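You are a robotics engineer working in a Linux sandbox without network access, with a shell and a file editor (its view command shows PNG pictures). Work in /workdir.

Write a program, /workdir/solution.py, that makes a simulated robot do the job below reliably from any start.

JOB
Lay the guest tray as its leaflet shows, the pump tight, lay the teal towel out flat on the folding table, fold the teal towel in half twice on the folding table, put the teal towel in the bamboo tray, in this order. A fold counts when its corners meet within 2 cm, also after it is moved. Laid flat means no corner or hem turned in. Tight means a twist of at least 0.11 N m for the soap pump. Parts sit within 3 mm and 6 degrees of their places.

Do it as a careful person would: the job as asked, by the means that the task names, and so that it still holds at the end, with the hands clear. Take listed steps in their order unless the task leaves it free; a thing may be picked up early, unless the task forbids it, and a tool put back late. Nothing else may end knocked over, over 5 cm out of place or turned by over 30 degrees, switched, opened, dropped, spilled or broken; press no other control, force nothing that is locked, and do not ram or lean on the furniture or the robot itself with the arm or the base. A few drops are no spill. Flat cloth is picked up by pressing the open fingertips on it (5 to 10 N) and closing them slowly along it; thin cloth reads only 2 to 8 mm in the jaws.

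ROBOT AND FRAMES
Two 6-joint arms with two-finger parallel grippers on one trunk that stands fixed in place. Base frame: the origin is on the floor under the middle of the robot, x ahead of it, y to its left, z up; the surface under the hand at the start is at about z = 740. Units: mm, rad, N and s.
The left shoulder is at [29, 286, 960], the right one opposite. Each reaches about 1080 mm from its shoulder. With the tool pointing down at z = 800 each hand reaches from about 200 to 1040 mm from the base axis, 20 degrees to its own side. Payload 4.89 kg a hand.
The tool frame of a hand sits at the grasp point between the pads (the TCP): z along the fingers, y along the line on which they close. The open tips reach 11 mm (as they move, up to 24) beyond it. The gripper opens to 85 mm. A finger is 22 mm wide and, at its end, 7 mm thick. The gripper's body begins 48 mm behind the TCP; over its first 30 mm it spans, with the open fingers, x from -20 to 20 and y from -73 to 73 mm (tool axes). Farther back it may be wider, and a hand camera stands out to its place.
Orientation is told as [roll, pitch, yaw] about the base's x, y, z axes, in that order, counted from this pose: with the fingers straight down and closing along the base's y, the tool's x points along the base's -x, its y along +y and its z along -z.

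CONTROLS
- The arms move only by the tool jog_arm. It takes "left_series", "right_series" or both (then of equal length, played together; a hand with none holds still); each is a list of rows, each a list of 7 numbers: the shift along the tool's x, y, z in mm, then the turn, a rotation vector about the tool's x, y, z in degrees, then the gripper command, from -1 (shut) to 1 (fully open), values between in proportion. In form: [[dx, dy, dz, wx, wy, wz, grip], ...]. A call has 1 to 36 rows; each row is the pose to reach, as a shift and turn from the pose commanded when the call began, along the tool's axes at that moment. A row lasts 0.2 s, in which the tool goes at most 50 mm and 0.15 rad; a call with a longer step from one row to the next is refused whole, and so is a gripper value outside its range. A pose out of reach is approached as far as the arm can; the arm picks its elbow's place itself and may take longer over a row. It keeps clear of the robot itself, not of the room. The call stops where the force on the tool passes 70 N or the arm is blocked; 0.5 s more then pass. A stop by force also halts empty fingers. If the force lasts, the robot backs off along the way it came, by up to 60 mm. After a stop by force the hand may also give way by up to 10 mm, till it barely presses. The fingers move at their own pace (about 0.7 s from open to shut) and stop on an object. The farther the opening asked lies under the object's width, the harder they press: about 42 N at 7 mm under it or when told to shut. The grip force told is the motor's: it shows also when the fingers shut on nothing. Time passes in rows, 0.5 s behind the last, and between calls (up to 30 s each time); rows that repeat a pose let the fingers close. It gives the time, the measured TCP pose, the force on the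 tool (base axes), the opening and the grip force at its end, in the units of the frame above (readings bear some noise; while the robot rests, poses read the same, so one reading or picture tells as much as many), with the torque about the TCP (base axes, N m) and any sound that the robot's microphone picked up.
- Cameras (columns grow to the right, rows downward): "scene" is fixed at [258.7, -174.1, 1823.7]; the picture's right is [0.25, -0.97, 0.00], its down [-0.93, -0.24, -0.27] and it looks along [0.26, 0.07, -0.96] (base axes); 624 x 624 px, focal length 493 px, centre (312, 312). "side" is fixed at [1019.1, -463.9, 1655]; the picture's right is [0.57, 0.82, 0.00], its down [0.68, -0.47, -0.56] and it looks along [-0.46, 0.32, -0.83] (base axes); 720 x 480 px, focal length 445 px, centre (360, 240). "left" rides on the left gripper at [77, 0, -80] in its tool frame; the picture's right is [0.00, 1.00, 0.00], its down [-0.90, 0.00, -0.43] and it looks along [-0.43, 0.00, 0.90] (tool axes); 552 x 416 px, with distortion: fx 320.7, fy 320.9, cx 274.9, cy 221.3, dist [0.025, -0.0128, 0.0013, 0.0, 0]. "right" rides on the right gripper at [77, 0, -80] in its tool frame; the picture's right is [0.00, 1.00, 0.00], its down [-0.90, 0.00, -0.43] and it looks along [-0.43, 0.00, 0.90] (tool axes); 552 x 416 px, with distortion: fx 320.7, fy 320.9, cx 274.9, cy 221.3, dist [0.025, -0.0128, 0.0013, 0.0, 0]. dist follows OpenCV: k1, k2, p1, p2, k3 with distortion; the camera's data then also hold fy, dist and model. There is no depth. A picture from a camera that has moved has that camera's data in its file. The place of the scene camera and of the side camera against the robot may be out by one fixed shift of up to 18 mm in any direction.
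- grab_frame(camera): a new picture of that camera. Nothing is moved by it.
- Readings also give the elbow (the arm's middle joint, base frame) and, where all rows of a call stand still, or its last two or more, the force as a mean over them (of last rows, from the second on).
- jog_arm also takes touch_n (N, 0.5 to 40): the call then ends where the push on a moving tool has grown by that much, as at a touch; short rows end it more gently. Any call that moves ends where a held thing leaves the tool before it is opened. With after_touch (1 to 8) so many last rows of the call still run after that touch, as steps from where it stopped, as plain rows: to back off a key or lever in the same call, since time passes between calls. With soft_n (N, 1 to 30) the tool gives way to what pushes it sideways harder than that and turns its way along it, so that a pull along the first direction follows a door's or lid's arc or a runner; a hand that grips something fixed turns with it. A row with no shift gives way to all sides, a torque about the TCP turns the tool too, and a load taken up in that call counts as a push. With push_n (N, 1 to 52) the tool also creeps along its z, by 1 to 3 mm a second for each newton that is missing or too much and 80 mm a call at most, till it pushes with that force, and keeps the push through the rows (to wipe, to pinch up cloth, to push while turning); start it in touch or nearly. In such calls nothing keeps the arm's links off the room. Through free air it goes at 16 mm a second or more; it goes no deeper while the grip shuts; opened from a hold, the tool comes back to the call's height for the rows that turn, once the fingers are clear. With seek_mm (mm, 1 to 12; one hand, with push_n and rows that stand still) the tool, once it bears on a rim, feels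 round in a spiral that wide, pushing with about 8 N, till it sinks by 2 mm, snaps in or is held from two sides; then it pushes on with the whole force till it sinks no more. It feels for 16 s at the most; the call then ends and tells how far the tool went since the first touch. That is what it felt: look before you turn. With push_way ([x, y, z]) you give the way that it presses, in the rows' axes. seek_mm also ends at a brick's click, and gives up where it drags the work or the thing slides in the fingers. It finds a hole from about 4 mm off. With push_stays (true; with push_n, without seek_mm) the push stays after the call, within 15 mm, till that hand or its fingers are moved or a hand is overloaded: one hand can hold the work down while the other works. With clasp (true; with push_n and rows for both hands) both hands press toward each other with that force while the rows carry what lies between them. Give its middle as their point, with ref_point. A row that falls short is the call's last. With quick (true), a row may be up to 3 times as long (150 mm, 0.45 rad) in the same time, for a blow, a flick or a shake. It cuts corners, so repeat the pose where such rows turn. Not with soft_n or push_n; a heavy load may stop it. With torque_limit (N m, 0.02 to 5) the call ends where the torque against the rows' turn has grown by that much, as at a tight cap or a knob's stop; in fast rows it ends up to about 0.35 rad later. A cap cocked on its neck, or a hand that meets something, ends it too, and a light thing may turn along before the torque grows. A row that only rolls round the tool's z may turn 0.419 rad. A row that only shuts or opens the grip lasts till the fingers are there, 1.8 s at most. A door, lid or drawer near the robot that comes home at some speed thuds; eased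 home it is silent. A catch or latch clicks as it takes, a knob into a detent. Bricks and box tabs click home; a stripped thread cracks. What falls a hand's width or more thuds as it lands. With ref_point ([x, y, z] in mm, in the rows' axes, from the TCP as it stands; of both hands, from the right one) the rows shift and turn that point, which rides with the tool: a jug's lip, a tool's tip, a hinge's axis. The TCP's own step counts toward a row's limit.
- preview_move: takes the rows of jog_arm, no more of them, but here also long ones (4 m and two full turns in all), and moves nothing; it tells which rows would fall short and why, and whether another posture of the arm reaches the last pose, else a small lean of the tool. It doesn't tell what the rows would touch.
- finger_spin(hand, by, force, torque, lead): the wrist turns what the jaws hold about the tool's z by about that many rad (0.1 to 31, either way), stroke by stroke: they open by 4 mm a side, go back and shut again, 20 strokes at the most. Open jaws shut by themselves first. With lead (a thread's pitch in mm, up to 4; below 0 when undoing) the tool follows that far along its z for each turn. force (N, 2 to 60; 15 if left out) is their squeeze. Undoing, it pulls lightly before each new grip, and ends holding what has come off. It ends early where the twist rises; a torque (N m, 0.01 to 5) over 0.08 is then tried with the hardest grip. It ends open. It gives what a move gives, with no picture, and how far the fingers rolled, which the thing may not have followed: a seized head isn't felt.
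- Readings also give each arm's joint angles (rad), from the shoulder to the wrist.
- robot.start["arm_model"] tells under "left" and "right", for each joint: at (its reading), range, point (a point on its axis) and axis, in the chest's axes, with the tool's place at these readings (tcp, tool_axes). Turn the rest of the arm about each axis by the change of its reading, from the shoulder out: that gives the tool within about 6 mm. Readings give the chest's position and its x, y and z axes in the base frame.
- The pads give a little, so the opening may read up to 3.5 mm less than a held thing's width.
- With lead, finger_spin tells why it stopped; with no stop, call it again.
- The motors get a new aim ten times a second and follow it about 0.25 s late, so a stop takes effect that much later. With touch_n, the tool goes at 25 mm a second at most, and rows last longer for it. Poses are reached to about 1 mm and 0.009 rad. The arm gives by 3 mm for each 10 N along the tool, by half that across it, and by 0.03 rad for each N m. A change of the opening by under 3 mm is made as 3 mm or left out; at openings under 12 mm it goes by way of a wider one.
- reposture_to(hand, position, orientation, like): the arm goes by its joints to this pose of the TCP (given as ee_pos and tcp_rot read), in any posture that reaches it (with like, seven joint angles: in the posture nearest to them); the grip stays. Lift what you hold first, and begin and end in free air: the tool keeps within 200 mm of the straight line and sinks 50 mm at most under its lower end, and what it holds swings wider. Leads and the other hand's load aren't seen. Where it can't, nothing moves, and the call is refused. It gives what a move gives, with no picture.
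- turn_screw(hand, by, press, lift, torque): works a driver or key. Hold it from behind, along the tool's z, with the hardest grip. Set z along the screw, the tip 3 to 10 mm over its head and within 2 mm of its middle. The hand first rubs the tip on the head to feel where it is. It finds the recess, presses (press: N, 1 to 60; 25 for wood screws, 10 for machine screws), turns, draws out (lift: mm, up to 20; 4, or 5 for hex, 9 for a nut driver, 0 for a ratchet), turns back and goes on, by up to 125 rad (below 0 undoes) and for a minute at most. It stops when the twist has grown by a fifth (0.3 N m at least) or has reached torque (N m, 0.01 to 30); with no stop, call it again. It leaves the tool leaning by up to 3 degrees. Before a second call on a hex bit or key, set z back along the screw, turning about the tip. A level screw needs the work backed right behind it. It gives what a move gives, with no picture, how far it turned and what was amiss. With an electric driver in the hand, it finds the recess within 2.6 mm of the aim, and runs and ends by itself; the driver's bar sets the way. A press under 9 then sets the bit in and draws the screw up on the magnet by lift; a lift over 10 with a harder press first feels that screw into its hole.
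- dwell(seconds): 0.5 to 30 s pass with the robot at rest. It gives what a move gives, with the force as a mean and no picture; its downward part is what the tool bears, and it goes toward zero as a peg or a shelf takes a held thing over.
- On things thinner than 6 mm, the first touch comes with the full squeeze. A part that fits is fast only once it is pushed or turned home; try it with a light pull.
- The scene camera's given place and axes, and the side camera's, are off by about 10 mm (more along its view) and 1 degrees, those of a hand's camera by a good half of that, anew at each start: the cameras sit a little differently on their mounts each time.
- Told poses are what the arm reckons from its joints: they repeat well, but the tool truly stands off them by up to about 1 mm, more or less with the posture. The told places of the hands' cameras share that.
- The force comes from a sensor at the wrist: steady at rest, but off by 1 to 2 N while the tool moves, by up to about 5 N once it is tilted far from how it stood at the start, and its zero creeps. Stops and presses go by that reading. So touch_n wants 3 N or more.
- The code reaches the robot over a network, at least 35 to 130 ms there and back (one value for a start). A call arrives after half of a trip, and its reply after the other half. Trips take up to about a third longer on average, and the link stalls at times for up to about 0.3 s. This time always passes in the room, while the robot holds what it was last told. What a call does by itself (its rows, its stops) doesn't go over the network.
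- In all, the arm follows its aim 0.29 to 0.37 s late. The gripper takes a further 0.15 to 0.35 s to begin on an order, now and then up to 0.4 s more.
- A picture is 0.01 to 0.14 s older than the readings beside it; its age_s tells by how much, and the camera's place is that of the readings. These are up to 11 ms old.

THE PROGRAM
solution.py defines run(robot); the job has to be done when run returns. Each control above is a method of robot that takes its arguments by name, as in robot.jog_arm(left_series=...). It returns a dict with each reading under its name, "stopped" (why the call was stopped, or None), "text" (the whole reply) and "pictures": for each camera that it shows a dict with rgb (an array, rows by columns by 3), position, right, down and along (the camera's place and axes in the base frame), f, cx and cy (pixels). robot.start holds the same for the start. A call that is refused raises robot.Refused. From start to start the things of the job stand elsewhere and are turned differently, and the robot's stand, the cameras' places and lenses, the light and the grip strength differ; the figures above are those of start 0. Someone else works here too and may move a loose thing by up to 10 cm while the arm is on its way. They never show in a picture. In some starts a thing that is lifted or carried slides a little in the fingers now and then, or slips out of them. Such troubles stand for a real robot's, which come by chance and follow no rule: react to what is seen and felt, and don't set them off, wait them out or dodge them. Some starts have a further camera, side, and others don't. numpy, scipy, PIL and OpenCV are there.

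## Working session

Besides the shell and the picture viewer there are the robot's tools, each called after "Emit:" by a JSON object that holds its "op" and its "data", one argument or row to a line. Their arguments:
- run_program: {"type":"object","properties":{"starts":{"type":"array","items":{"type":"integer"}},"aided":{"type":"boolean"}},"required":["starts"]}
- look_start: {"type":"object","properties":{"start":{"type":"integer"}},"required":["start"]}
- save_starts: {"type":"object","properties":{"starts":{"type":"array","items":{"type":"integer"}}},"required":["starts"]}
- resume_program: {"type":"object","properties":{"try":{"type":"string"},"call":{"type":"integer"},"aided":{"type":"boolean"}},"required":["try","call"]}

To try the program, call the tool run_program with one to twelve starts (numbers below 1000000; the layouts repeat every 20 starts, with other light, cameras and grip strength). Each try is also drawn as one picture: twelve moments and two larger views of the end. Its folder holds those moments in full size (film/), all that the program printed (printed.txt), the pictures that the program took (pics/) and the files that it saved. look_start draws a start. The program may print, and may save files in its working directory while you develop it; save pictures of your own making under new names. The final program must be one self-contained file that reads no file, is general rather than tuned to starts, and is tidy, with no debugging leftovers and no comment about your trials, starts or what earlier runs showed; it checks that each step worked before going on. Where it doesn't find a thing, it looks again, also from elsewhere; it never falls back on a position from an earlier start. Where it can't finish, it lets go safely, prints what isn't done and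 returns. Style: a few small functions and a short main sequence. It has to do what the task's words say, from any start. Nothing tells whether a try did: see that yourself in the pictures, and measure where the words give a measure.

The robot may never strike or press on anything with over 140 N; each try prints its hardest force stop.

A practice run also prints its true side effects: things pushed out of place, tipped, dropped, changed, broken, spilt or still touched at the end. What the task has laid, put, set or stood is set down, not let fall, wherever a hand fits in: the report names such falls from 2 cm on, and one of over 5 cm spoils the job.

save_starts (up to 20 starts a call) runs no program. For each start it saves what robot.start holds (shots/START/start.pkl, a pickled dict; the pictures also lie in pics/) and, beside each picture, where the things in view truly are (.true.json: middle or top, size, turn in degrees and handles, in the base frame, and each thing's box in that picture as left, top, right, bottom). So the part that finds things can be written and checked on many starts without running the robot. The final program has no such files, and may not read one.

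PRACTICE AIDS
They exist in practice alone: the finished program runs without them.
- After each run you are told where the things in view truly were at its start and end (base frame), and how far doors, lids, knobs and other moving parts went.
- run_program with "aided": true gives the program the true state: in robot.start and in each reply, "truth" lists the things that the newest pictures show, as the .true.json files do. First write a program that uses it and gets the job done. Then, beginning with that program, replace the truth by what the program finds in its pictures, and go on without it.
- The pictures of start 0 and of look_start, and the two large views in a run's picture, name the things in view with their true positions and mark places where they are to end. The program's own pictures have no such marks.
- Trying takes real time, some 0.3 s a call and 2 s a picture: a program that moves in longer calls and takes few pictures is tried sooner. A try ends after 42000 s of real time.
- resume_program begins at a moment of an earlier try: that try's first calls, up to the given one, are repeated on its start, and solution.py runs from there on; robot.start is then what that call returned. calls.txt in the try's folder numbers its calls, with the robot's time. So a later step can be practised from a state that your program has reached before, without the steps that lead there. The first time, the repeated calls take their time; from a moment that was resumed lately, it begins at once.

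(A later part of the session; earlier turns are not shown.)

```bash
cd /workdir; mkdir -p dev view; cat > dev/truth_table.py <<'E'
import json,pickle,numpy as np
for s in range(20):
    d=pickle.load(open(f'shots/{s}/start.pkl','rb'))
    t=json.load(open(f'shots/{s}/pics/000_scene.true.json'))
    print('==',s,list(d['pictures']),d['left_ee_pos'],d['right_ee_pos'],d['chest position'],d['pictures']['scene']['position'],d['pictures']['scene']['f'])
    for th in t['things']:
        th=dict(th); th.pop('box',None); n=th.pop('name'); th.pop('tilt',None); th.pop('corners',None)
        print('  ',n,' '.join(f'{k}={v}' for k,v in th.items()).replace('.0',''))
E
python3 dev/truth_table.py
```

```text
== 0 ['scene', 'right', 'left', 'side'] [532.8, 173.4, 1074.4] [544.2, -278.9, 1040.4] [-0.1, -0.0, 959.9] [ 258.7 -174.1 1823.7] 493.0
   bamboo tray centre=[556, -456, 750] size=[226, 324, 20] yaw=-100 foot_top_z=[740, 760]
   square soap bottle centre=[571, 256, 788] size=[44, 44, 88] yaw=-95 foot_top_z=[744, 832]
   soap dish centre=[483, 228, 757] size=[80, 54, 27] yaw=-95 foot_top_z=[744, 771]
   guest soap centre=[406, 235, 755] size=[64, 38, 22] yaw=-95 foot_top_z=[744, 766]
   soap pump centre=[556, 187, 801] size=[30, 47, 94] yaw=-95 foot_top_z=[754, 848]
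   teal towel centre=[594, -110, 764] top_z=813 own_corners=[[611, -95, 743], [705, -64, 754], [593, -188, 782], [456, -43, 743]] lies_open=0.24
   folding table top=[740, -330, 740] size=[1420, 780] yaw=-90
   bamboo tray top=[511, -448, 745] size=[214, 220] yaw=-100
   soap things tray centre=[488, 228, 773] size=[150, 250, 66] yaw=-95 foot_top_z=[740, 806]
   guest tray leaflet centre=[886, -125, 873] size=[420, 193, 265] yaw=-100 foot_top_z=[740, 1005]
== 1 ['scene', 'right', 'left', 'side'] [620.1, 429.3, 1057.3] [541.1, -147.3, 1106.2] [0.0, 0.1, 959.9] [ 456.4   78.6 1857. ] 582.2
   bamboo tray centre=[641, -248, 750] size=[226, 324, 20] yaw=-90 foot_top_z=[740, 760]
   square soap bottle centre=[674, 443, 788] size=[44, 44, 88] yaw=-90 foot_top_z=[744, 832]
   soap dish centre=[589, 408, 757] size=[80, 54, 27] yaw=-90 foot_top_z=[744, 771]
   guest soap centre=[512, 407, 755] size=[64, 38, 22] yaw=-90 foot_top_z=[744, 766]
   soap pump centre=[465, 342, 769] size=[30, 47, 94] yaw=43 foot_top_z=[738, 799]
   teal towel centre=[681, 30, 764] top_z=811 own_corners=[[700, 43, 743], [793, 69, 751], [671, -39, 763], [541, 83, 743]] lies_open=0.23
   folding table top=[840, -180, 740] size=[1420, 780] yaw=-90
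   bamboo tray top=[595, -248, 745] size=[214, 220] yaw=-90
   soap things tray centre=[594, 408, 773] size=[150, 250, 66] yaw=-90 foot_top_z=[740, 806]
== 2 ['scene', 'right', 'left', 'side'] [586.6, 398.4, 1057.9] [548.0, -117.6, 1119.7] [0.0, 0.1, 960.1] [ 324.1   10.7 1814.7] 525.5
   bamboo tray centre=[547, -249, 750] size=[226, 324, 20] yaw=-95 foot_top_z=[740, 760]
   square soap bottle centre=[566, 396, 788] size=[44, 44, 88] yaw=-83 foot_top_z=[744, 832]
   soap dish centre=[485, 351, 757] size=[80, 54, 27] yaw=-83 foot_top_z=[744, 771]
   guest soap centre=[409, 342, 755] size=[64, 38, 22] yaw=-83 foot_top_z=[744, 766]
   soap pump centre=[565, 325, 801] size=[30, 47, 94] yaw=-83 foot_top_z=[754, 848]
   teal towel centre=[536, 60, 761] top_z=796 own_corners=[[554, 64, 743], [656, 67, 754], [503, 94, 779], [408, 151, 743]] lies_open=0.24
   folding table top=[740, -230, 740] size=[1420, 780] yaw=-90
   bamboo tray top=[501, -245, 745] size=[214, 220] yaw=-95
   soap things tray centre=[490, 351, 773] size=[150, 250, 66] yaw=-83 foot_top_z=[740, 806]
== 3 ['scene', 'right', 'left', 'side'] [673.0, 197.2, 1013.5] [606.7, -404.2, 1065.5] [0.0, -0.1, 960.2] [ 311.5 -327.3 1840.2] 475.7
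   bamboo tray centre=[552, -538, 750] size=[226, 324, 20] yaw=-103 foot_top_z=[740, 760]
   square soap bottle centre=[579, 249, 788] size=[44, 44, 88] yaw=-88 foot_top_z=[744, 832]
   soap dish centre=[495, 212, 757] size=[80, 54, 27] yaw=-88 foot_top_z=[744, 771]
   guest soap centre=[418, 209, 755] size=[64, 38, 22] yaw=-88 foot_top_z=[744, 766]
   soap pump centre=[561, 100, 751] size=[30, 47, 94] yaw=-106 foot_top_z=[728, 775]
   teal towel centre=[532, -57, 761] top_z=798 own_corners=[[549, -54, 743], [646, -55, 751], [513, -11, 774], [406, 32, 743]] lies_open=0.25
   folding table top=[740, -380, 740] size=[1420, 780] yaw=-90
   bamboo tray top=[507, -527, 745] size=[214, 220] yaw=-103
   soap things tray centre=[500, 212, 773] size=[150, 250, 66] yaw=-88 foot_top_z=[740, 806]
== 4 ['scene', 'right', 'left', 'side'] [664.1, 433.0, 1077.7] [540.7, -147.6, 1059.4] [-0.1, -0.0, 959.8] [ 740.1  -53.4 2192.1] 727.6
   bamboo tray centre=[552, -265, 750] size=[226, 324, 20] yaw=-95 foot_top_z=[740, 760]
   square soap bottle centre=[580, 321, 788] size=[44, 44, 88] yaw=-94 foot_top_z=[744, 832]
   soap dish centre=[493, 292, 757] size=[80, 54, 27] yaw=-94 foot_top_z=[744, 771]
   guest soap centre=[416, 297, 755] size=[64, 38, 22] yaw=-94 foot_top_z=[744, 766]
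   soap pump centre=[390, 370, 764] size=[30, 47, 94] yaw=-37 foot_top_z=[737, 791]
   teal towel centre=[578, 13, 764] top_z=815 own_corners=[[597, 23, 743], [695, 42, 754], [600, -65, 788], [443, 81, 743]] lies_open=0.23
   folding table top=[740, -280, 740] size=[1420, 780] yaw=-90
   bamboo tray top=[506, -261, 745] size=[214, 220] yaw=-95
   soap things tray centre=[498, 291, 773] size=[150, 250, 66] yaw=-94 foot_top_z=[740, 806]
   guest tray leaflet centre=[872, -69, 873] size=[420, 193, 265] yaw=-84 foot_top_z=[740, 1005]
== 5 ['scene', 'right', 'left', 'side'] [508.3, 236.6, 1039.0] [673.1, -363.8, 1076.6] [0.1, -0.0, 959.9] [ 256.6 -226.8 1854.4] 573.9
   bamboo tray centre=[512, -409, 750] size=[226, 324, 20] yaw=-72 foot_top_z=[740, 760]
   square soap bottle centre=[516, 247, 788] size=[44, 44, 88] yaw=-89 foot_top_z=[744, 832]
   soap dish centre=[432, 211, 757] size=[80, 54, 27] yaw=-89 foot_top_z=[744, 771]
   guest soap centre=[355, 209, 755] size=[64, 38, 22] yaw=-89 foot_top_z=[744, 766]
   soap pump centre=[440, 295, 752] size=[30, 47, 94] yaw=-165 foot_top_z=[728, 775]
   teal towel centre=[503, -156, 763] top_z=812 own_corners=[[525, -144, 743], [618, -119, 754], [506, -240, 768], [369, -94, 743]] lies_open=0.24
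   folding table top=[690, -380, 740] size=[1420, 780] yaw=-90
   bamboo tray top=[469, -423, 745] size=[214, 220] yaw=-72
   soap things tray centre=[437, 211, 773] size=[150, 250, 66] yaw=-89 foot_top_z=[740, 806]
   guest tray leaflet centre=[879, -168, 873] size=[420, 193, 265] yaw=-81 foot_top_z=[740, 1005]
== 6 ['scene', 'right', 'left', 'side'] [501.1, 318.3, 1100.2] [634.3, -135.6, 1029.3] [0.0, 0.1, 960.1] [ 145.   -78.9 1852.5] 561.4
   bamboo tray centre=[458, -281, 750] size=[226, 324, 20] yaw=-67 foot_top_z=[740, 760]
   square soap bottle centre=[471, 373, 788] size=[44, 44, 88] yaw=-90 foot_top_z=[744, 832]
   soap dish centre=[386, 338, 757] size=[80, 54, 27] yaw=-90 foot_top_z=[744, 771]
   guest soap centre=[309, 337, 755] size=[64, 38, 22] yaw=-90 foot_top_z=[744, 766]
   soap pump centre=[463, 303, 801] size=[30, 47, 94] yaw=-90 foot_top_z=[754, 848]
   teal towel centre=[455, 84, 761] top_z=796 own_corners=[[472, 89, 743], [575, 89, 754], [423, 119, 780], [326, 177, 743]] lies_open=0.24
   folding table top=[640, -230, 740] size=[1420, 780] yaw=-90
   bamboo tray top=[416, -299, 745] size=[214, 220] yaw=-67
   guest tray leaflet centre=[772, -28, 873] size=[420, 193, 265] yaw=-91 foot_top_z=[740, 1005]
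   soap things tray centre=[391, 338, 773] size=[150, 250, 66] yaw=-90 foot_top_z=[740, 806]
== 7 ['scene', 'right', 'left', 'side'] [547.0, 249.8, 1113.1] [636.4, -209.5, 1095.3] [0.0, -0.1, 960.2] [ 233.9   21.4 1780.1] 569.4
   bamboo tray centre=[614, -280, 750] size=[226, 324, 20] yaw=-68 foot_top_z=[740, 760]
   square soap bottle centre=[618, 335, 788] size=[44, 44, 88] yaw=-89 foot_top_z=[744, 832]
   soap dish centre=[534, 298, 757] size=[80, 54, 27] yaw=-89 foot_top_z=[744, 771]
   guest soap centre=[457, 296, 755] size=[64, 38, 22] yaw=-89 foot_top_z=[744, 766]
   soap pump centre=[612, 265, 801] size=[30, 47, 94] yaw=-89 foot_top_z=[754, 848]
   teal towel centre=[600, 35, 762] top_z=797 own_corners=[[620, 43, 743], [718, 52, 752], [549, 69, 784], [472, 116, 743]] lies_open=0.23
   folding table top=[790, -280, 740] size=[1420, 780] yaw=-90
   bamboo tray top=[572, -297, 745] size=[214, 220] yaw=-68
   soap things tray centre=[539, 298, 773] size=[150, 250, 66] yaw=-89 foot_top_z=[740, 806]
   guest tray leaflet centre=[958, -87, 873] size=[420, 193, 265] yaw=-84 foot_top_z=[740, 1005]
== 8 ['scene', 'right', 'left', 'side'] [518.5, 213.1, 1117.6] [503.5, -246.6, 1043.9] [-0.1, 0.0, 960.1] [ 210.   -37.1 1821.9] 576.3
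   bamboo tray centre=[500, -418, 750] size=[226, 324, 20] yaw=-87 foot_top_z=[740, 760]
   square soap bottle centre=[523, 293, 788] size=[44, 44, 88] yaw=-90 foot_top_z=[744, 832]
   soap dish centre=[439, 257, 757] size=[80, 54, 27] yaw=-90 foot_top_z=[744, 771]
   guest soap centre=[362, 257, 755] size=[64, 38, 22] yaw=-90 foot_top_z=[744, 766]
   soap pump centre=[515, 223, 801] size=[30, 47, 94] yaw=-90 foot_top_z=[754, 848]
   teal towel centre=[530, -85, 763] top_z=809 own_corners=[[549, -71, 743], [642, -44, 753], [559, -159, 787], [394, -13, 743]] lies_open=0.23
   folding table top=[690, -330, 740] size=[1420, 780] yaw=-90
   bamboo tray top=[454, -420, 745] size=[214, 220] yaw=-87
   soap things tray centre=[444, 257, 773] size=[150, 250, 66] yaw=-90 foot_top_z=[740, 806]
   guest tray leaflet centre=[855, -139, 873] size=[420, 193, 265] yaw=-99 foot_top_z=[740, 1005]
== 9 ['scene', 'right', 'left', 'side'] [600.2, 366.1, 1077.2] [566.9, -206.9, 1092.6] [0.1, -0.0, 960.1] [ 146.1   69.3 1822.2] 496.0
   bamboo tray centre=[488, -331, 750] size=[226, 324, 20] yaw=-79 foot_top_z=[740, 760]
   square soap bottle centre=[525, 402, 788] size=[44, 44, 88] yaw=-93 foot_top_z=[744, 832]
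   soap dish centre=[439, 372, 757] size=[80, 54, 27] yaw=-93 foot_top_z=[744, 771]
   guest soap centre=[362, 375, 755] size=[64, 38, 22] yaw=-93 foot_top_z=[744, 766]
   soap pump centre=[496, 294, 771] size=[30, 47, 94] yaw=-126 foot_top_z=[731, 812]
   teal towel centre=[495, 67, 762] top_z=798 own_corners=[[514, 72, 743], [614, 75, 754], [448, 101, 784], [375, 160, 743]] lies_open=0.23
   folding table top=[690, -230, 740] size=[1420, 780] yaw=-90
   bamboo tray top=[443, -339, 745] size=[214, 220] yaw=-79
   soap things tray centre=[444, 371, 773] size=[150, 250, 66] yaw=-93 foot_top_z=[740, 806]
   guest tray leaflet centre=[846, -35, 873] size=[420, 193, 265] yaw=-86 foot_top_z=[740, 1005]
== 10 ['scene', 'right', 'left', 'side'] [557.8, 318.2, 1000.3] [547.5, -118.9, 1064.9] [0.0, -0.1, 960.0] [ 789.4 -309.2 1815.2] 499.1
   bamboo tray centre=[568, -358, 750] size=[226, 324, 20] yaw=-83 foot_top_z=[740, 760]
   square soap bottle centre=[572, 416, 788] size=[44, 44, 88] yaw=-91 foot_top_z=[744, 832]
   soap dish centre=[486, 383, 757] size=[80, 54, 27] yaw=-91 foot_top_z=[744, 771]
   guest soap centre=[409, 384, 755] size=[64, 38, 22] yaw=-91 foot_top_z=[744, 766]
   soap pump centre=[358, 326, 768] size=[30, 47, 94] yaw=60 foot_top_z=[730, 805]
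   teal towel centre=[575, 21, 761] top_z=796 own_corners=[[593, 26, 743], [689, 51, 754], [540, 47, 778], [436, 93, 743]] lies_open=0.25
   folding table top=[740, -230, 740] size=[1420, 780] yaw=-90
   bamboo tray top=[522, -363, 745] size=[214, 220] yaw=-83
   soap things tray centre=[491, 382, 773] size=[150, 250, 66] yaw=-91 foot_top_z=[740, 806]
== 11 ['scene', 'right', 'left', 'side'] [625.8, 156.4, 1068.6] [672.8, -347.2, 1046.2] [-0.1, -0.0, 959.9] [ 581.  -199.7 1858.8] 598.0
   bamboo tray centre=[501, -410, 750] size=[226, 324, 20] yaw=-71 foot_top_z=[740, 760]
   square soap bottle centre=[535, 210, 788] size=[44, 44, 88] yaw=-96 foot_top_z=[744, 832]
   soap dish centre=[447, 185, 757] size=[80, 54, 27] yaw=-96 foot_top_z=[744, 771]
   guest soap centre=[370, 193, 755] size=[64, 38, 22] yaw=-96 foot_top_z=[744, 766]
   soap pump centre=[519, 142, 801] size=[30, 47, 94] yaw=-96 foot_top_z=[754, 848]
   teal towel centre=[495, -97, 761] top_z=796 own_corners=[[513, -93, 743], [615, -90, 754], [463, -63, 778], [368, -5, 743]] lies_open=0.24
   folding table top=[690, -380, 740] size=[1420, 780] yaw=-90
   bamboo tray top=[457, -425, 745] size=[214, 220] yaw=-71
   guest tray leaflet centre=[847, -173, 873] size=[420, 193, 265] yaw=-90 foot_top_z=[740, 1005]
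   soap things tray centre=[452, 184, 773] size=[150, 250, 66] yaw=-96 foot_top_z=[740, 806]
== 12 ['scene', 'right', 'left', 'side'] [623.1, 454.1, 1108.9] [550.2, -104.7, 1127.6] [-0.2, -0.0, 959.8] [ 379.9   55.5 1883.7] 539.4
   bamboo tray centre=[610, -301, 750] size=[226, 324, 20] yaw=-66 foot_top_z=[740, 760]
   square soap bottle centre=[617, 405, 788] size=[44, 44, 88] yaw=-87 foot_top_z=[744, 832]
   soap dish centre=[534, 365, 757] size=[80, 54, 27] yaw=-87 foot_top_z=[744, 771]
   guest soap centre=[457, 361, 755] size=[64, 38, 22] yaw=-87 foot_top_z=[744, 766]
   soap pump centre=[612, 335, 801] size=[30, 47, 94] yaw=-87 foot_top_z=[754, 848]
   teal towel centre=[653, 56, 761] top_z=796 own_corners=[[669, 63, 743], [767, 72, 753], [628, 90, 776], [525, 145, 743]] lies_open=0.25
   folding table top=[790, -230, 740] size=[1420, 780] yaw=-90
   bamboo tray top=[568, -320, 745] size=[214, 220] yaw=-66
   soap things tray centre=[539, 366, 773] size=[150, 250, 66] yaw=-87 foot_top_z=[740, 806]
== 13 ['scene', 'right', 'left', 'side'] [549.4, 310.8, 1135.8] [562.2, -221.6, 1060.0] [0.0, 0.1, 960.2] [ 469.9 -242.6 1835.3] 464.1
   bamboo tray centre=[632, -351, 750] size=[226, 324, 20] yaw=-93 foot_top_z=[740, 760]
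   square soap bottle centre=[685, 298, 788] size=[44, 44, 88] yaw=-89 foot_top_z=[744, 832]
   soap dish centre=[601, 261, 757] size=[80, 54, 27] yaw=-89 foot_top_z=[744, 771]
   guest soap centre=[524, 260, 755] size=[64, 38, 22] yaw=-89 foot_top_z=[744, 766]
   soap pump centre=[448, 303, 751] size=[30, 47, 94] yaw=173 foot_top_z=[727, 775]
   teal towel centre=[662, -31, 762] top_z=797 own_corners=[[682, -26, 743], [782, -23, 752], [614, 7, 788], [544, 60, 743]] lies_open=0.24
   folding table top=[840, -330, 740] size=[1420, 780] yaw=-90
   bamboo tray top=[586, -349, 745] size=[214, 220] yaw=-93
   soap things tray centre=[606, 262, 773] size=[150, 250, 66] yaw=-89 foot_top_z=[740, 806]
== 14 ['scene', 'right', 'left', 'side'] [523.0, 201.7, 1042.6] [529.5, -183.3, 1082.6] [-0.2, -0.1, 959.8] [ 858.6   86.7 1840.7] 537.0
   bamboo tray centre=[565, -374, 750] size=[226, 324, 20] yaw=-109 foot_top_z=[740, 760]
   square soap bottle centre=[586, 375, 788] size=[44, 44, 88] yaw=-89 foot_top_z=[744, 832]
   soap dish centre=[501, 339, 757] size=[80, 54, 27] yaw=-89 foot_top_z=[744, 771]
   guest soap centre=[424, 338, 755] size=[64, 38, 22] yaw=-89 foot_top_z=[744, 766]
   soap pump centre=[524, 271, 764] size=[30, 47, 94] yaw=84 foot_top_z=[738, 789]
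   teal towel centre=[568, -29, 761] top_z=797 own_corners=[[586, -24, 743], [686, -4, 754], [533, 1, 778], [428, 43, 743]] lies_open=0.24
   folding table top=[740, -280, 740] size=[1420, 780] yaw=-90
   bamboo tray top=[522, -359, 745] size=[214, 220] yaw=-109
   soap things tray centre=[506, 339, 773] size=[150, 250, 66] yaw=-89 foot_top_z=[740, 806]
== 15 ['scene', 'right', 'left', 'side'] [567.1, 444.1, 995.4] [580.8, -141.3, 1009.7] [0.1, -0.0, 960.0] [ 648.1   25.3 1881.6] 536.4
   bamboo tray centre=[566, -337, 750] size=[226, 324, 20] yaw=-76 foot_top_z=[740, 760]
   square soap bottle centre=[570, 450, 788] size=[44, 44, 88] yaw=-90 foot_top_z=[744, 832]
   soap dish centre=[484, 416, 757] size=[80, 54, 27] yaw=-90 foot_top_z=[744, 771]
   guest soap centre=[407, 416, 755] size=[64, 38, 22] yaw=-90 foot_top_z=[744, 766]
   soap pump centre=[561, 380, 801] size=[30, 47, 94] yaw=-90 foot_top_z=[754, 848]
   teal towel centre=[579, 85, 761] top_z=796 own_corners=[[599, 90, 742], [697, 114, 755], [534, 109, 779], [437, 151, 743]] lies_open=0.24
   folding table top=[740, -180, 740] size=[1420, 780] yaw=-90
   bamboo tray top=[521, -348, 745] size=[214, 220] yaw=-76
   soap things tray centre=[489, 416, 773] size=[150, 250, 66] yaw=-90 foot_top_z=[740, 806]
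   guest tray leaflet centre=[905, 4, 873] size=[420, 193, 265] yaw=-82 foot_top_z=[740, 1005]
== 16 ['scene', 'right', 'left', 'side'] [652.9, 357.0, 1030.2] [593.0, -256.8, 986.3] [-0.1, 0.1, 960.0] [ 171.5  -20.6 1836.4] 523.5
   bamboo tray centre=[517, -446, 750] size=[226, 324, 20] yaw=-74 foot_top_z=[740, 760]
   square soap bottle centre=[520, 291, 788] size=[44, 44, 88] yaw=-93 foot_top_z=[744, 832]
   soap dish centre=[434, 260, 757] size=[80, 54, 27] yaw=-93 foot_top_z=[744, 771]
   guest soap centre=[357, 263, 755] size=[64, 38, 22] yaw=-93 foot_top_z=[744, 766]
   soap pump centre=[367, 316, 770] size=[30, 47, 94] yaw=-70 foot_top_z=[732, 808]
   teal towel centre=[491, 14, 761] top_z=797 own_corners=[[510, 18, 742], [611, 30, 755], [455, 44, 780], [359, 92, 743]] lies_open=0.24
   folding table top=[690, -280, 740] size=[1420, 780] yaw=-90
   bamboo tray top=[473, -459, 745] size=[214, 220] yaw=-74
   soap things tray centre=[439, 260, 773] size=[150, 250, 66] yaw=-93 foot_top_z=[740, 806]
   guest tray leaflet centre=[871, -71, 873] size=[420, 193, 265] yaw=-89 foot_top_z=[740, 1005]
== 17 ['scene', 'right', 'left', 'side'] [638.7, 322.1, 1067.4] [544.3, -133.1, 1083.3] [-0.1, -0.1, 959.9] [ 252.5   99.4 1825.1] 524.3
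   bamboo tray centre=[515, -355, 750] size=[226, 324, 20] yaw=-99 foot_top_z=[740, 760]
   square soap bottle centre=[528, 334, 788] size=[44, 44, 88] yaw=-100 foot_top_z=[744, 832]
   soap dish centre=[438, 313, 757] size=[80, 54, 27] yaw=-100 foot_top_z=[744, 771]
   guest soap centre=[362, 326, 755] size=[64, 38, 22] yaw=-100 foot_top_z=[744, 766]
   soap pump centre=[381, 243, 768] size=[30, 47, 94] yaw=128 foot_top_z=[735, 801]
   teal towel centre=[506, -14, 765] top_z=817 own_corners=[[528, -1, 743], [625, 20, 755], [526, -94, 785], [372, 50, 743]] lies_open=0.23
   folding table top=[690, -280, 740] size=[1420, 780] yaw=-90
   bamboo tray top=[470, -348, 745] size=[214, 220] yaw=-99
   soap things tray centre=[443, 312, 773] size=[150, 250, 66] yaw=-100 foot_top_z=[740, 806]
   guest tray leaflet centre=[876, -79, 873] size=[420, 193, 265] yaw=-97 foot_top_z=[740, 1005]
== 18 ['scene', 'right', 'left', 'side'] [500.5, 322.2, 1091.5] [552.0, -95.7, 1102.1] [0.2, -0.1, 960.1] [ 896.1  352.7 2102.4] 671.2
   bamboo tray centre=[583, -227, 750] size=[226, 324, 20] yaw=-83 foot_top_z=[740, 760]
   square soap bottle centre=[628, 398, 788] size=[44, 44, 88] yaw=-88 foot_top_z=[744, 832]
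   soap dish centre=[545, 360, 757] size=[80, 54, 27] yaw=-88 foot_top_z=[744, 771]
   guest soap centre=[468, 356, 755] size=[64, 38, 22] yaw=-88 foot_top_z=[744, 766]
   soap pump centre=[623, 328, 801] size=[30, 47, 94] yaw=-88 foot_top_z=[754, 848]
   teal towel centre=[650, 4, 763] top_z=810 own_corners=[[670, 19, 743], [761, 49, 753], [674, -70, 784], [513, 77, 743]] lies_open=0.23
   folding table top=[790, -230, 740] size=[1420, 780] yaw=-90
   bamboo tray top=[537, -233, 745] size=[214, 220] yaw=-83
   soap things tray centre=[550, 360, 773] size=[150, 250, 66] yaw=-88 foot_top_z=[740, 806]
== 19 ['scene', 'right', 'left', 'side'] [579.6, 462.0, 1034.9] [557.1, -60.8, 1103.4] [0.2, 0.0, 960.0] [ 308.3  128.6 1829.8] 531.2
   bamboo tray centre=[551, -213, 750] size=[226, 324, 20] yaw=-85 foot_top_z=[740, 760]
   square soap bottle centre=[567, 448, 788] size=[44, 44, 88] yaw=-88 foot_top_z=[744, 832]
   soap dish centre=[484, 410, 757] size=[80, 54, 27] yaw=-88 foot_top_z=[744, 771]
   guest soap centre=[407, 407, 755] size=[64, 38, 22] yaw=-88 foot_top_z=[744, 766]
   soap pump centre=[542, 305, 751] size=[30, 47, 94] yaw=-101 foot_top_z=[728, 775]
   teal towel centre=[599, 98, 764] top_z=809 own_corners=[[618, 108, 743], [713, 125, 752], [582, 28, 769], [469, 178, 743]] lies_open=0.24
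   folding table top=[740, -180, 740] size=[1420, 780] yaw=-90
   bamboo tray top=[505, -217, 745] size=[214, 220] yaw=-85
   soap things tray centre=[489, 410, 773] size=[150, 250, 66] yaw=-88 foot_top_z=[740, 806]
   guest tray leaflet centre=[872, 30, 873] size=[420, 193, 265] yaw=-88 foot_top_z=[740, 1005]
```

```bash
cd /workdir; cat > dev/montage.py <<'E'
import sys,cv2,numpy as np
def montage(ims,cols,size=None):
    if size: ims=[cv2.resize(i,size,interpolation=cv2.INTER_AREA) for i in ims]
    h=max(i.shape[0] for i in ims); w=max(i.shape[1] for i in ims)
    rows=(len(ims)+cols-1)//cols
    out=np.zeros((rows*h,cols*w,3),np.uint8)
    for k,i in enumerate(ims):
        out[k//cols*h:k//cols*h+i.shape[0],k%cols*w:k%cols*w+i.shape[1]]=i
    return out
if __name__=='__main__':
    out,cols,scale=sys.argv[1],int(sys.argv[2]),float(sys.argv[3])
    ims=[]
    for f in sys.argv[4:]:
        i=cv2.imread(f); i=cv2.resize(i,None,fx=scale,fy=scale,interpolation=cv2.INTER_AREA if scale<1 else cv2.INTER_CUBIC)
        cv2.putText(i,'/'.join(f.split('/')[-3:]),(3,12),0,0.4,(0,255,255),1); ims.append(i)
    cv2.imwrite(out,montage(ims,cols))
E
python3 dev/montage.py view/a.png 3 0.85 shots/{1,2,3,4,5,6}/pics/000_scene.png; python3 dev/montage.py view/b.png 3 0.85 shots/{7,8,9,10,11,12}/pics/000_scene.png;  python3 dev/montage.py view/c.png 4 0.7 shots/{13,14,15,16,17,18,19}/pics/000_scene.png
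```

```text
(no output)
```

View /workdir/view/a.png

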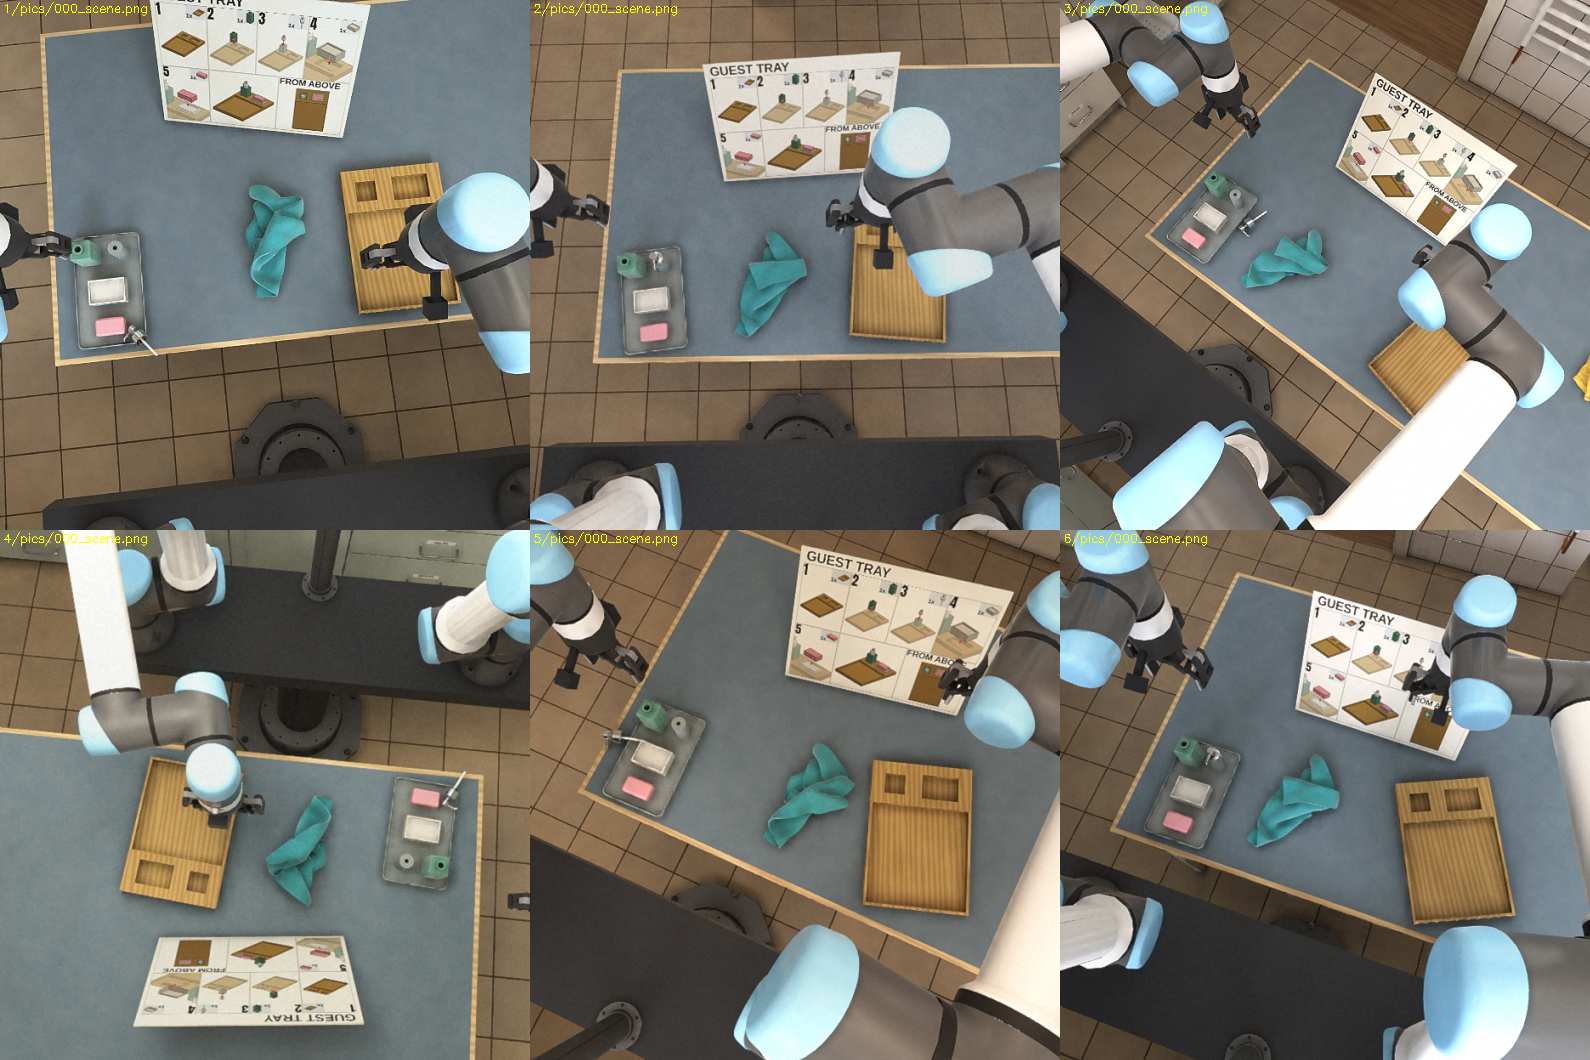

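View /workdir/view/b.png

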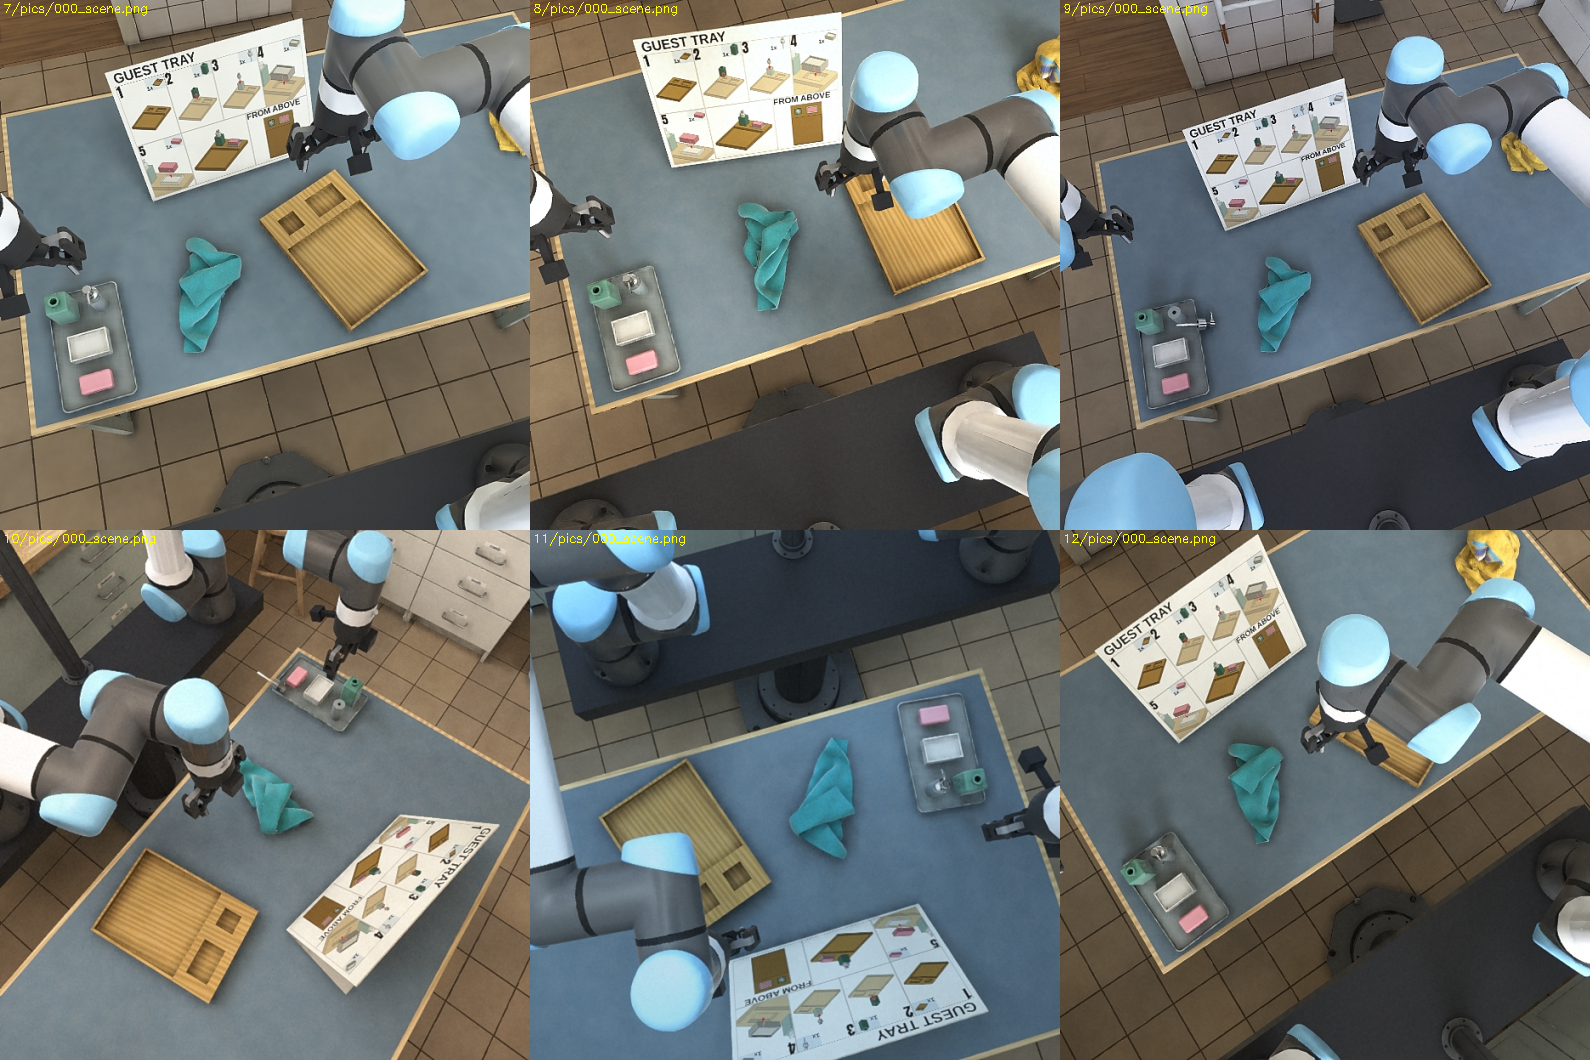

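View /workdir/view/c.png

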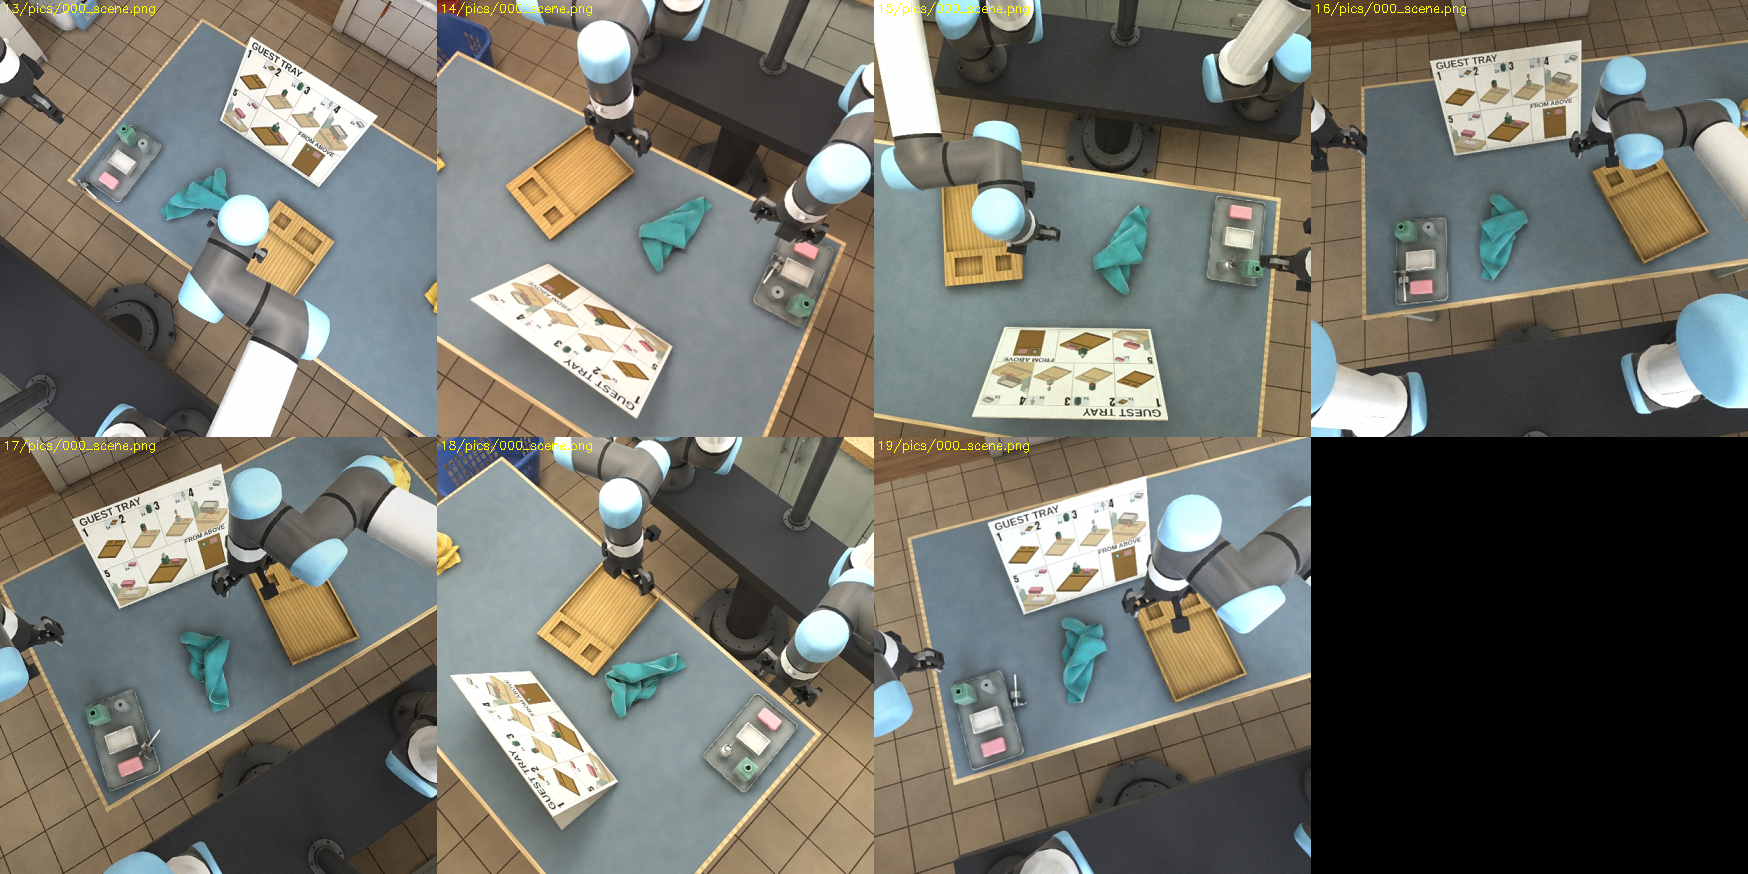

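```bash
cd /workdir; cat > dev/lib0.py <<'E'
import numpy as np, cv2, time, pickle
from scipy.spatial.transform import Rotation as Rot
DOWN = np.diag([-1.0, 1.0, -1.0])
def rpy(r=0,p=0,y=0): return Rot.from_euler('xyz',[r,p,y]).as_matrix()@DOWN
class Bot:
    def __init__(s,robot):
        s.r=robot; s.last=robot.start
        s.grip={h:float(np.clip(s.last[h+'_gripper_width']/42.5-1,-1,1)) for h in('left','right')}
    def pose(s,h): return np.array(s.last[h+'_ee_pos'],float), rpy(*s.last[h+'_tcp_rot'])
    def rows(s,h,p,R,grip,n):
        p0,R0=s.pose(h); d=R0.T@(np.array(p,float)-p0); w=Rot.from_matrix(R0.T@R).as_rotvec()
        return [list(d*k/n)+list(np.degrees(w)*k/n)+[grip] for k in range(1,n+1)]
    def steps(s,h,p,R,step):
        p0,R0=s.pose(h)
        return int(max(1,np.ceil(np.linalg.norm(np.array(p)-p0)/step),np.ceil(Rot.from_matrix(R0.T@R).magnitude()/0.14)))
    def move(s,h,p=None,R=None,w=None,step=45,**k):
        p0,R0=s.pose(h)
        p=p0 if p is None else p; R=R0 if R is None else R
        if w is not None: s.grip[h]=w/42.5-1
        s.last=s.r.jog_arm(**{h+'_series':s.rows(h,p,R,s.grip[h],s.steps(h,p,R,step))},**k)
        if s.last['stopped']: print('stopped',s.last['stopped'])
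        return s.last
E
cat dev/lib0.py > solution.py; cat >> solution.py <<'E'
def run(robot):
    b=Bot(robot)
    t=time.time()
    r=b.move('right',[560,-60,1060],rpy(0,-0.55,-0.17))
    print(r.keys(),r['text'],list(r.get('pictures',{})),time.time()-t)
    t=time.time()
    r=robot.grab_frame(camera='right'); print(r.keys(),r['text'],time.time()-t)
    b.move('right',[760,0,980],rpy(0,-0.6,-0.17)); robot.grab_frame(camera='right')
    b.move('right',[740,-110,980],rpy(0,-0.6,-0.17)); robot.grab_frame(camera='right')
    b.move('right',[720,-220,980],rpy(0,-0.6,-0.17)); robot.grab_frame(camera='right')
    b.move('right',[700,-220,880],rpy(0,-0.5,-0.17)); robot.grab_frame(camera='right')
    b.move('right',[730,-100,880],rpy(0,-0.5,-0.17)); robot.grab_frame(camera='right')
    b.move('right',[750,10,880],rpy(0,-0.5,-0.17)); robot.grab_frame(camera='right')
    b.move('right',[600,-200,1000],rpy(0,0,-0.17))
    b.move('right',[690,-480,840],rpy(0,0,-0.17)); robot.grab_frame(camera='right')
    b.move('left',[560,220,900],rpy(0,0,0)); robot.grab_frame(camera='left')
    b.move('left',[480,220,900],rpy(0,0,0)); robot.grab_frame(camera='left')
    b.move('left',[500,220,870],rpy(0,-0.7,0)); robot.grab_frame(camera='left')
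    b.move('left',[540,180,880],rpy(0,-0.7,0)); robot.grab_frame(camera='left')
    b.move('left',[540,140,900],rpy(0,-0.7,1.2)); robot.grab_frame(camera='left')
    print(b.last['text'],time.time()-t)
E
```

```text
(no output)
```

Emit:
{"op": "run_program", "data": {
  "starts": [0],
  "aided": true
}}

```text
start 0: the program ran to its end; ended at 24 s after 27 calls; force stops 0; side effects: none; picture: runs/002_start0/film.png
truly, at the start (base frame, mm): bamboo tray middle [556.0, -456.0, 750.0], turned -100.0 degrees; square soap bottle middle [571.0, 256.0, 788.0], turned -95.0 degrees; soap dish middle [483.0, 228.0, 757.0], turned -95.0 degrees; guest soap middle [406.0, 235.0, 755.0], turned -95.0 degrees; soap pump middle [556.0, 187.0, 801.0], turned -95.0 degrees; teal towel middle [594.0, -110.0, 764.0], its own corners [[611.0, -95.0, 743.0], [705.0, -64.0, 754.0], [593.0, -188.0, 782.0], [456.0, -43.0, 743.0]], 24% lying open; folding table top [740.0, -330.0, 740.0], turned -90.0 degrees; bamboo tray top [511.0, -448.0, 745.0], turned -100.0 degrees; soap things tray middle [488.0, 228.0, 773.0], turned -95.0 degrees; guest tray leaflet middle [886.0, -125.0, 873.0], turned -100.0 degrees
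truly, at the end (base frame, mm): bamboo tray middle [556.0, -456.0, 750.0], turned -100.0 degrees; square soap bottle middle [571.0, 256.0, 788.0], turned -95.0 degrees; soap dish middle [483.0, 228.0, 757.0], turned -95.0 degrees; guest soap middle [406.0, 235.0, 755.0], turned -95.0 degrees; soap pump middle [556.0, 187.0, 801.0], turned -95.0 degrees; teal towel middle [594.0, -110.0, 764.0], its own corners [[611.0, -95.0, 743.0], [705.0, -64.0, 754.0], [593.0, -188.0, 782.0], [456.0, -43.0, 743.0]], 24% lying open; folding table top [740.0, -330.0, 740.0], turned -90.0 degrees; bamboo tray top [511.0, -448.0, 745.0], turned -100.0 degrees; soap things tray middle [488.0, 228.0, 773.0], turned -95.0 degrees; guest tray leaflet middle [886.0, -125.0, 873.0], turned -100.0 degrees
dict_keys(['stopped', 'text', 'time_s', 'left_ee_pos', 'left_tcp_rot', 'left_wrist_force', 'left_ft_torque', 'left_gripper_width', 'left_grasp_force', 'left_joint angles', 'left_elbow', 'right_ee_pos', 'right_tcp_rot', 'right_wrist_force', 'right_ft_torque', 'right_gripper_width', 'right_grasp_force', 'right_joint angles', 'right_elbow', "right joints allow a turn about the tool's z of", 'chest position', 'chest axes', 'truth', 'pictures']) time_s: 1.9
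left_ee_pos: [532.8, 173.5, 1074.4]
left_tcp_rot: [0.0, -0.002, 0.0]
left_wrist_force: [-0.1, 0.0, 0.1]
left_ft_torque: [-0.01, -0.01, 0.0]
left_gripper_width: 85.1
left_grasp_force: 0.1
left_joint angles: [0.227, 0.07, 0.0, 1.674, 1.745, 1.571, 0.225]
left_elbow: [86.9, 406.9, 1384.1]
right_ee_pos: [559.7, -60.0, 1060.0]
right_tcp_rot: [0.0, -0.55, -0.173]
right_wrist_force: [-0.2, -0.8, -1.3]
right_ft_torque: [0.07, -0.13, 0.08]
right_gripper_width: 85.1
right_grasp_force: 0.1
right_joint angles: [0.541, 0.159, 0.0, 1.819, 2.414, 1.92, 0.635]
right_elbow: [114.0, -379.1, 1379.9]
right joints allow a turn about the tool's z of: [2.269, -3.665]
chest position: [-0.1, -0.0, 959.9]
chest axes: [[1.0, 0.0001, 0.0], [-0.0001, 1.0, 0.0001], [0.0, -0.0001, 1.0]] [] 1.5720419883728027
dict_keys(['stopped', 'text', 'taken', 'truth', 'pictures']) taken 1.2309973239898682
time_s: 24.3
left_ee_pos: [539.9, 140.2, 900.0]
left_tcp_rot: [-0.005, -0.705, 1.201]
left_wrist_force: [0.2, -0.6, 0.9]
left_ft_torque: [-0.06, 0.08, 0.06]
left_gripper_width: 85.1
left_grasp_force: 0.1
left_joint angles: [0.564, 0.436, 0.0, 1.81, 2.091, 2.26, 1.819]
left_elbow: [207.8, 318.0, 1344.8]
right_ee_pos: [688.3, -481.0, 840.0]
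right_tcp_rot: [-0.002, 0.011, -0.171]
right_wrist_force: [0.6, 0.2, 0.5]
right_ft_torque: [-0.04, 0.09, 0.0]
right_gripper_width: 85.1
right_grasp_force: 0.1
right_joint angles: [-0.309, 0.525, 0.0, 1.719, 2.234, 1.573, -0.14]
right_elbow: [265.0, -478.1, 1328.0]
left joints allow a turn about the tool's z of: [4.887, -1.222]
chest position: [-0.0, -0.1, 959.9]
chest axes: [[1.0, 0.0, -0.0001], [0.0, 1.0, 0.0], [0.0001, 0.0, 1.0]] 27.907378911972046
```

```bash
cd /workdir; ls runs/002_start0 runs/002_start0/pics; cat runs/002_start0/calls.txt | cut -c1-200 | head -8; python3 dev/montage.py view/a.png 3 1.1 $(ls runs/002_start0/pics/*right.png | sed -n 2,7p); python3 dev/montage.py view/b.png 3 1.1 $(ls runs/002_start0/pics/*right.png | tail -1) $(ls runs/002_start0/pics/*left.png | tail -5)
```

```text
runs/002_start0:
calls.txt
film
film.png
pics
printed.txt
solution.py

runs/002_start0/pics:
000_left.json
000_left.png
000_right.json
000_right.png
000_scene.json
000_scene.png
000_side.json
000_side.png
002_right.json
002_right.png
004_right.json
004_right.png
007_right.json
007_right.png
009_right.json
009_right.png
011_right.json
011_right.png
013_right.json
013_right.png
016_right.json
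016_right.png
019_right.json
019_right.png
022_left.json
022_left.png
024_left.json
024_left.png
026_left.json
026_left.png
028_left.json
028_left.png
031_left.json
031_left.png
1 1.9 s jog_arm
2 2.0 s grab_frame
3 3.7 s jog_arm
4 3.8 s grab_frame
5 5.3 s jog_arm
6 5.3 s grab_frame
7 6.7 s jog_arm
8 6.8 s grab_frame
```

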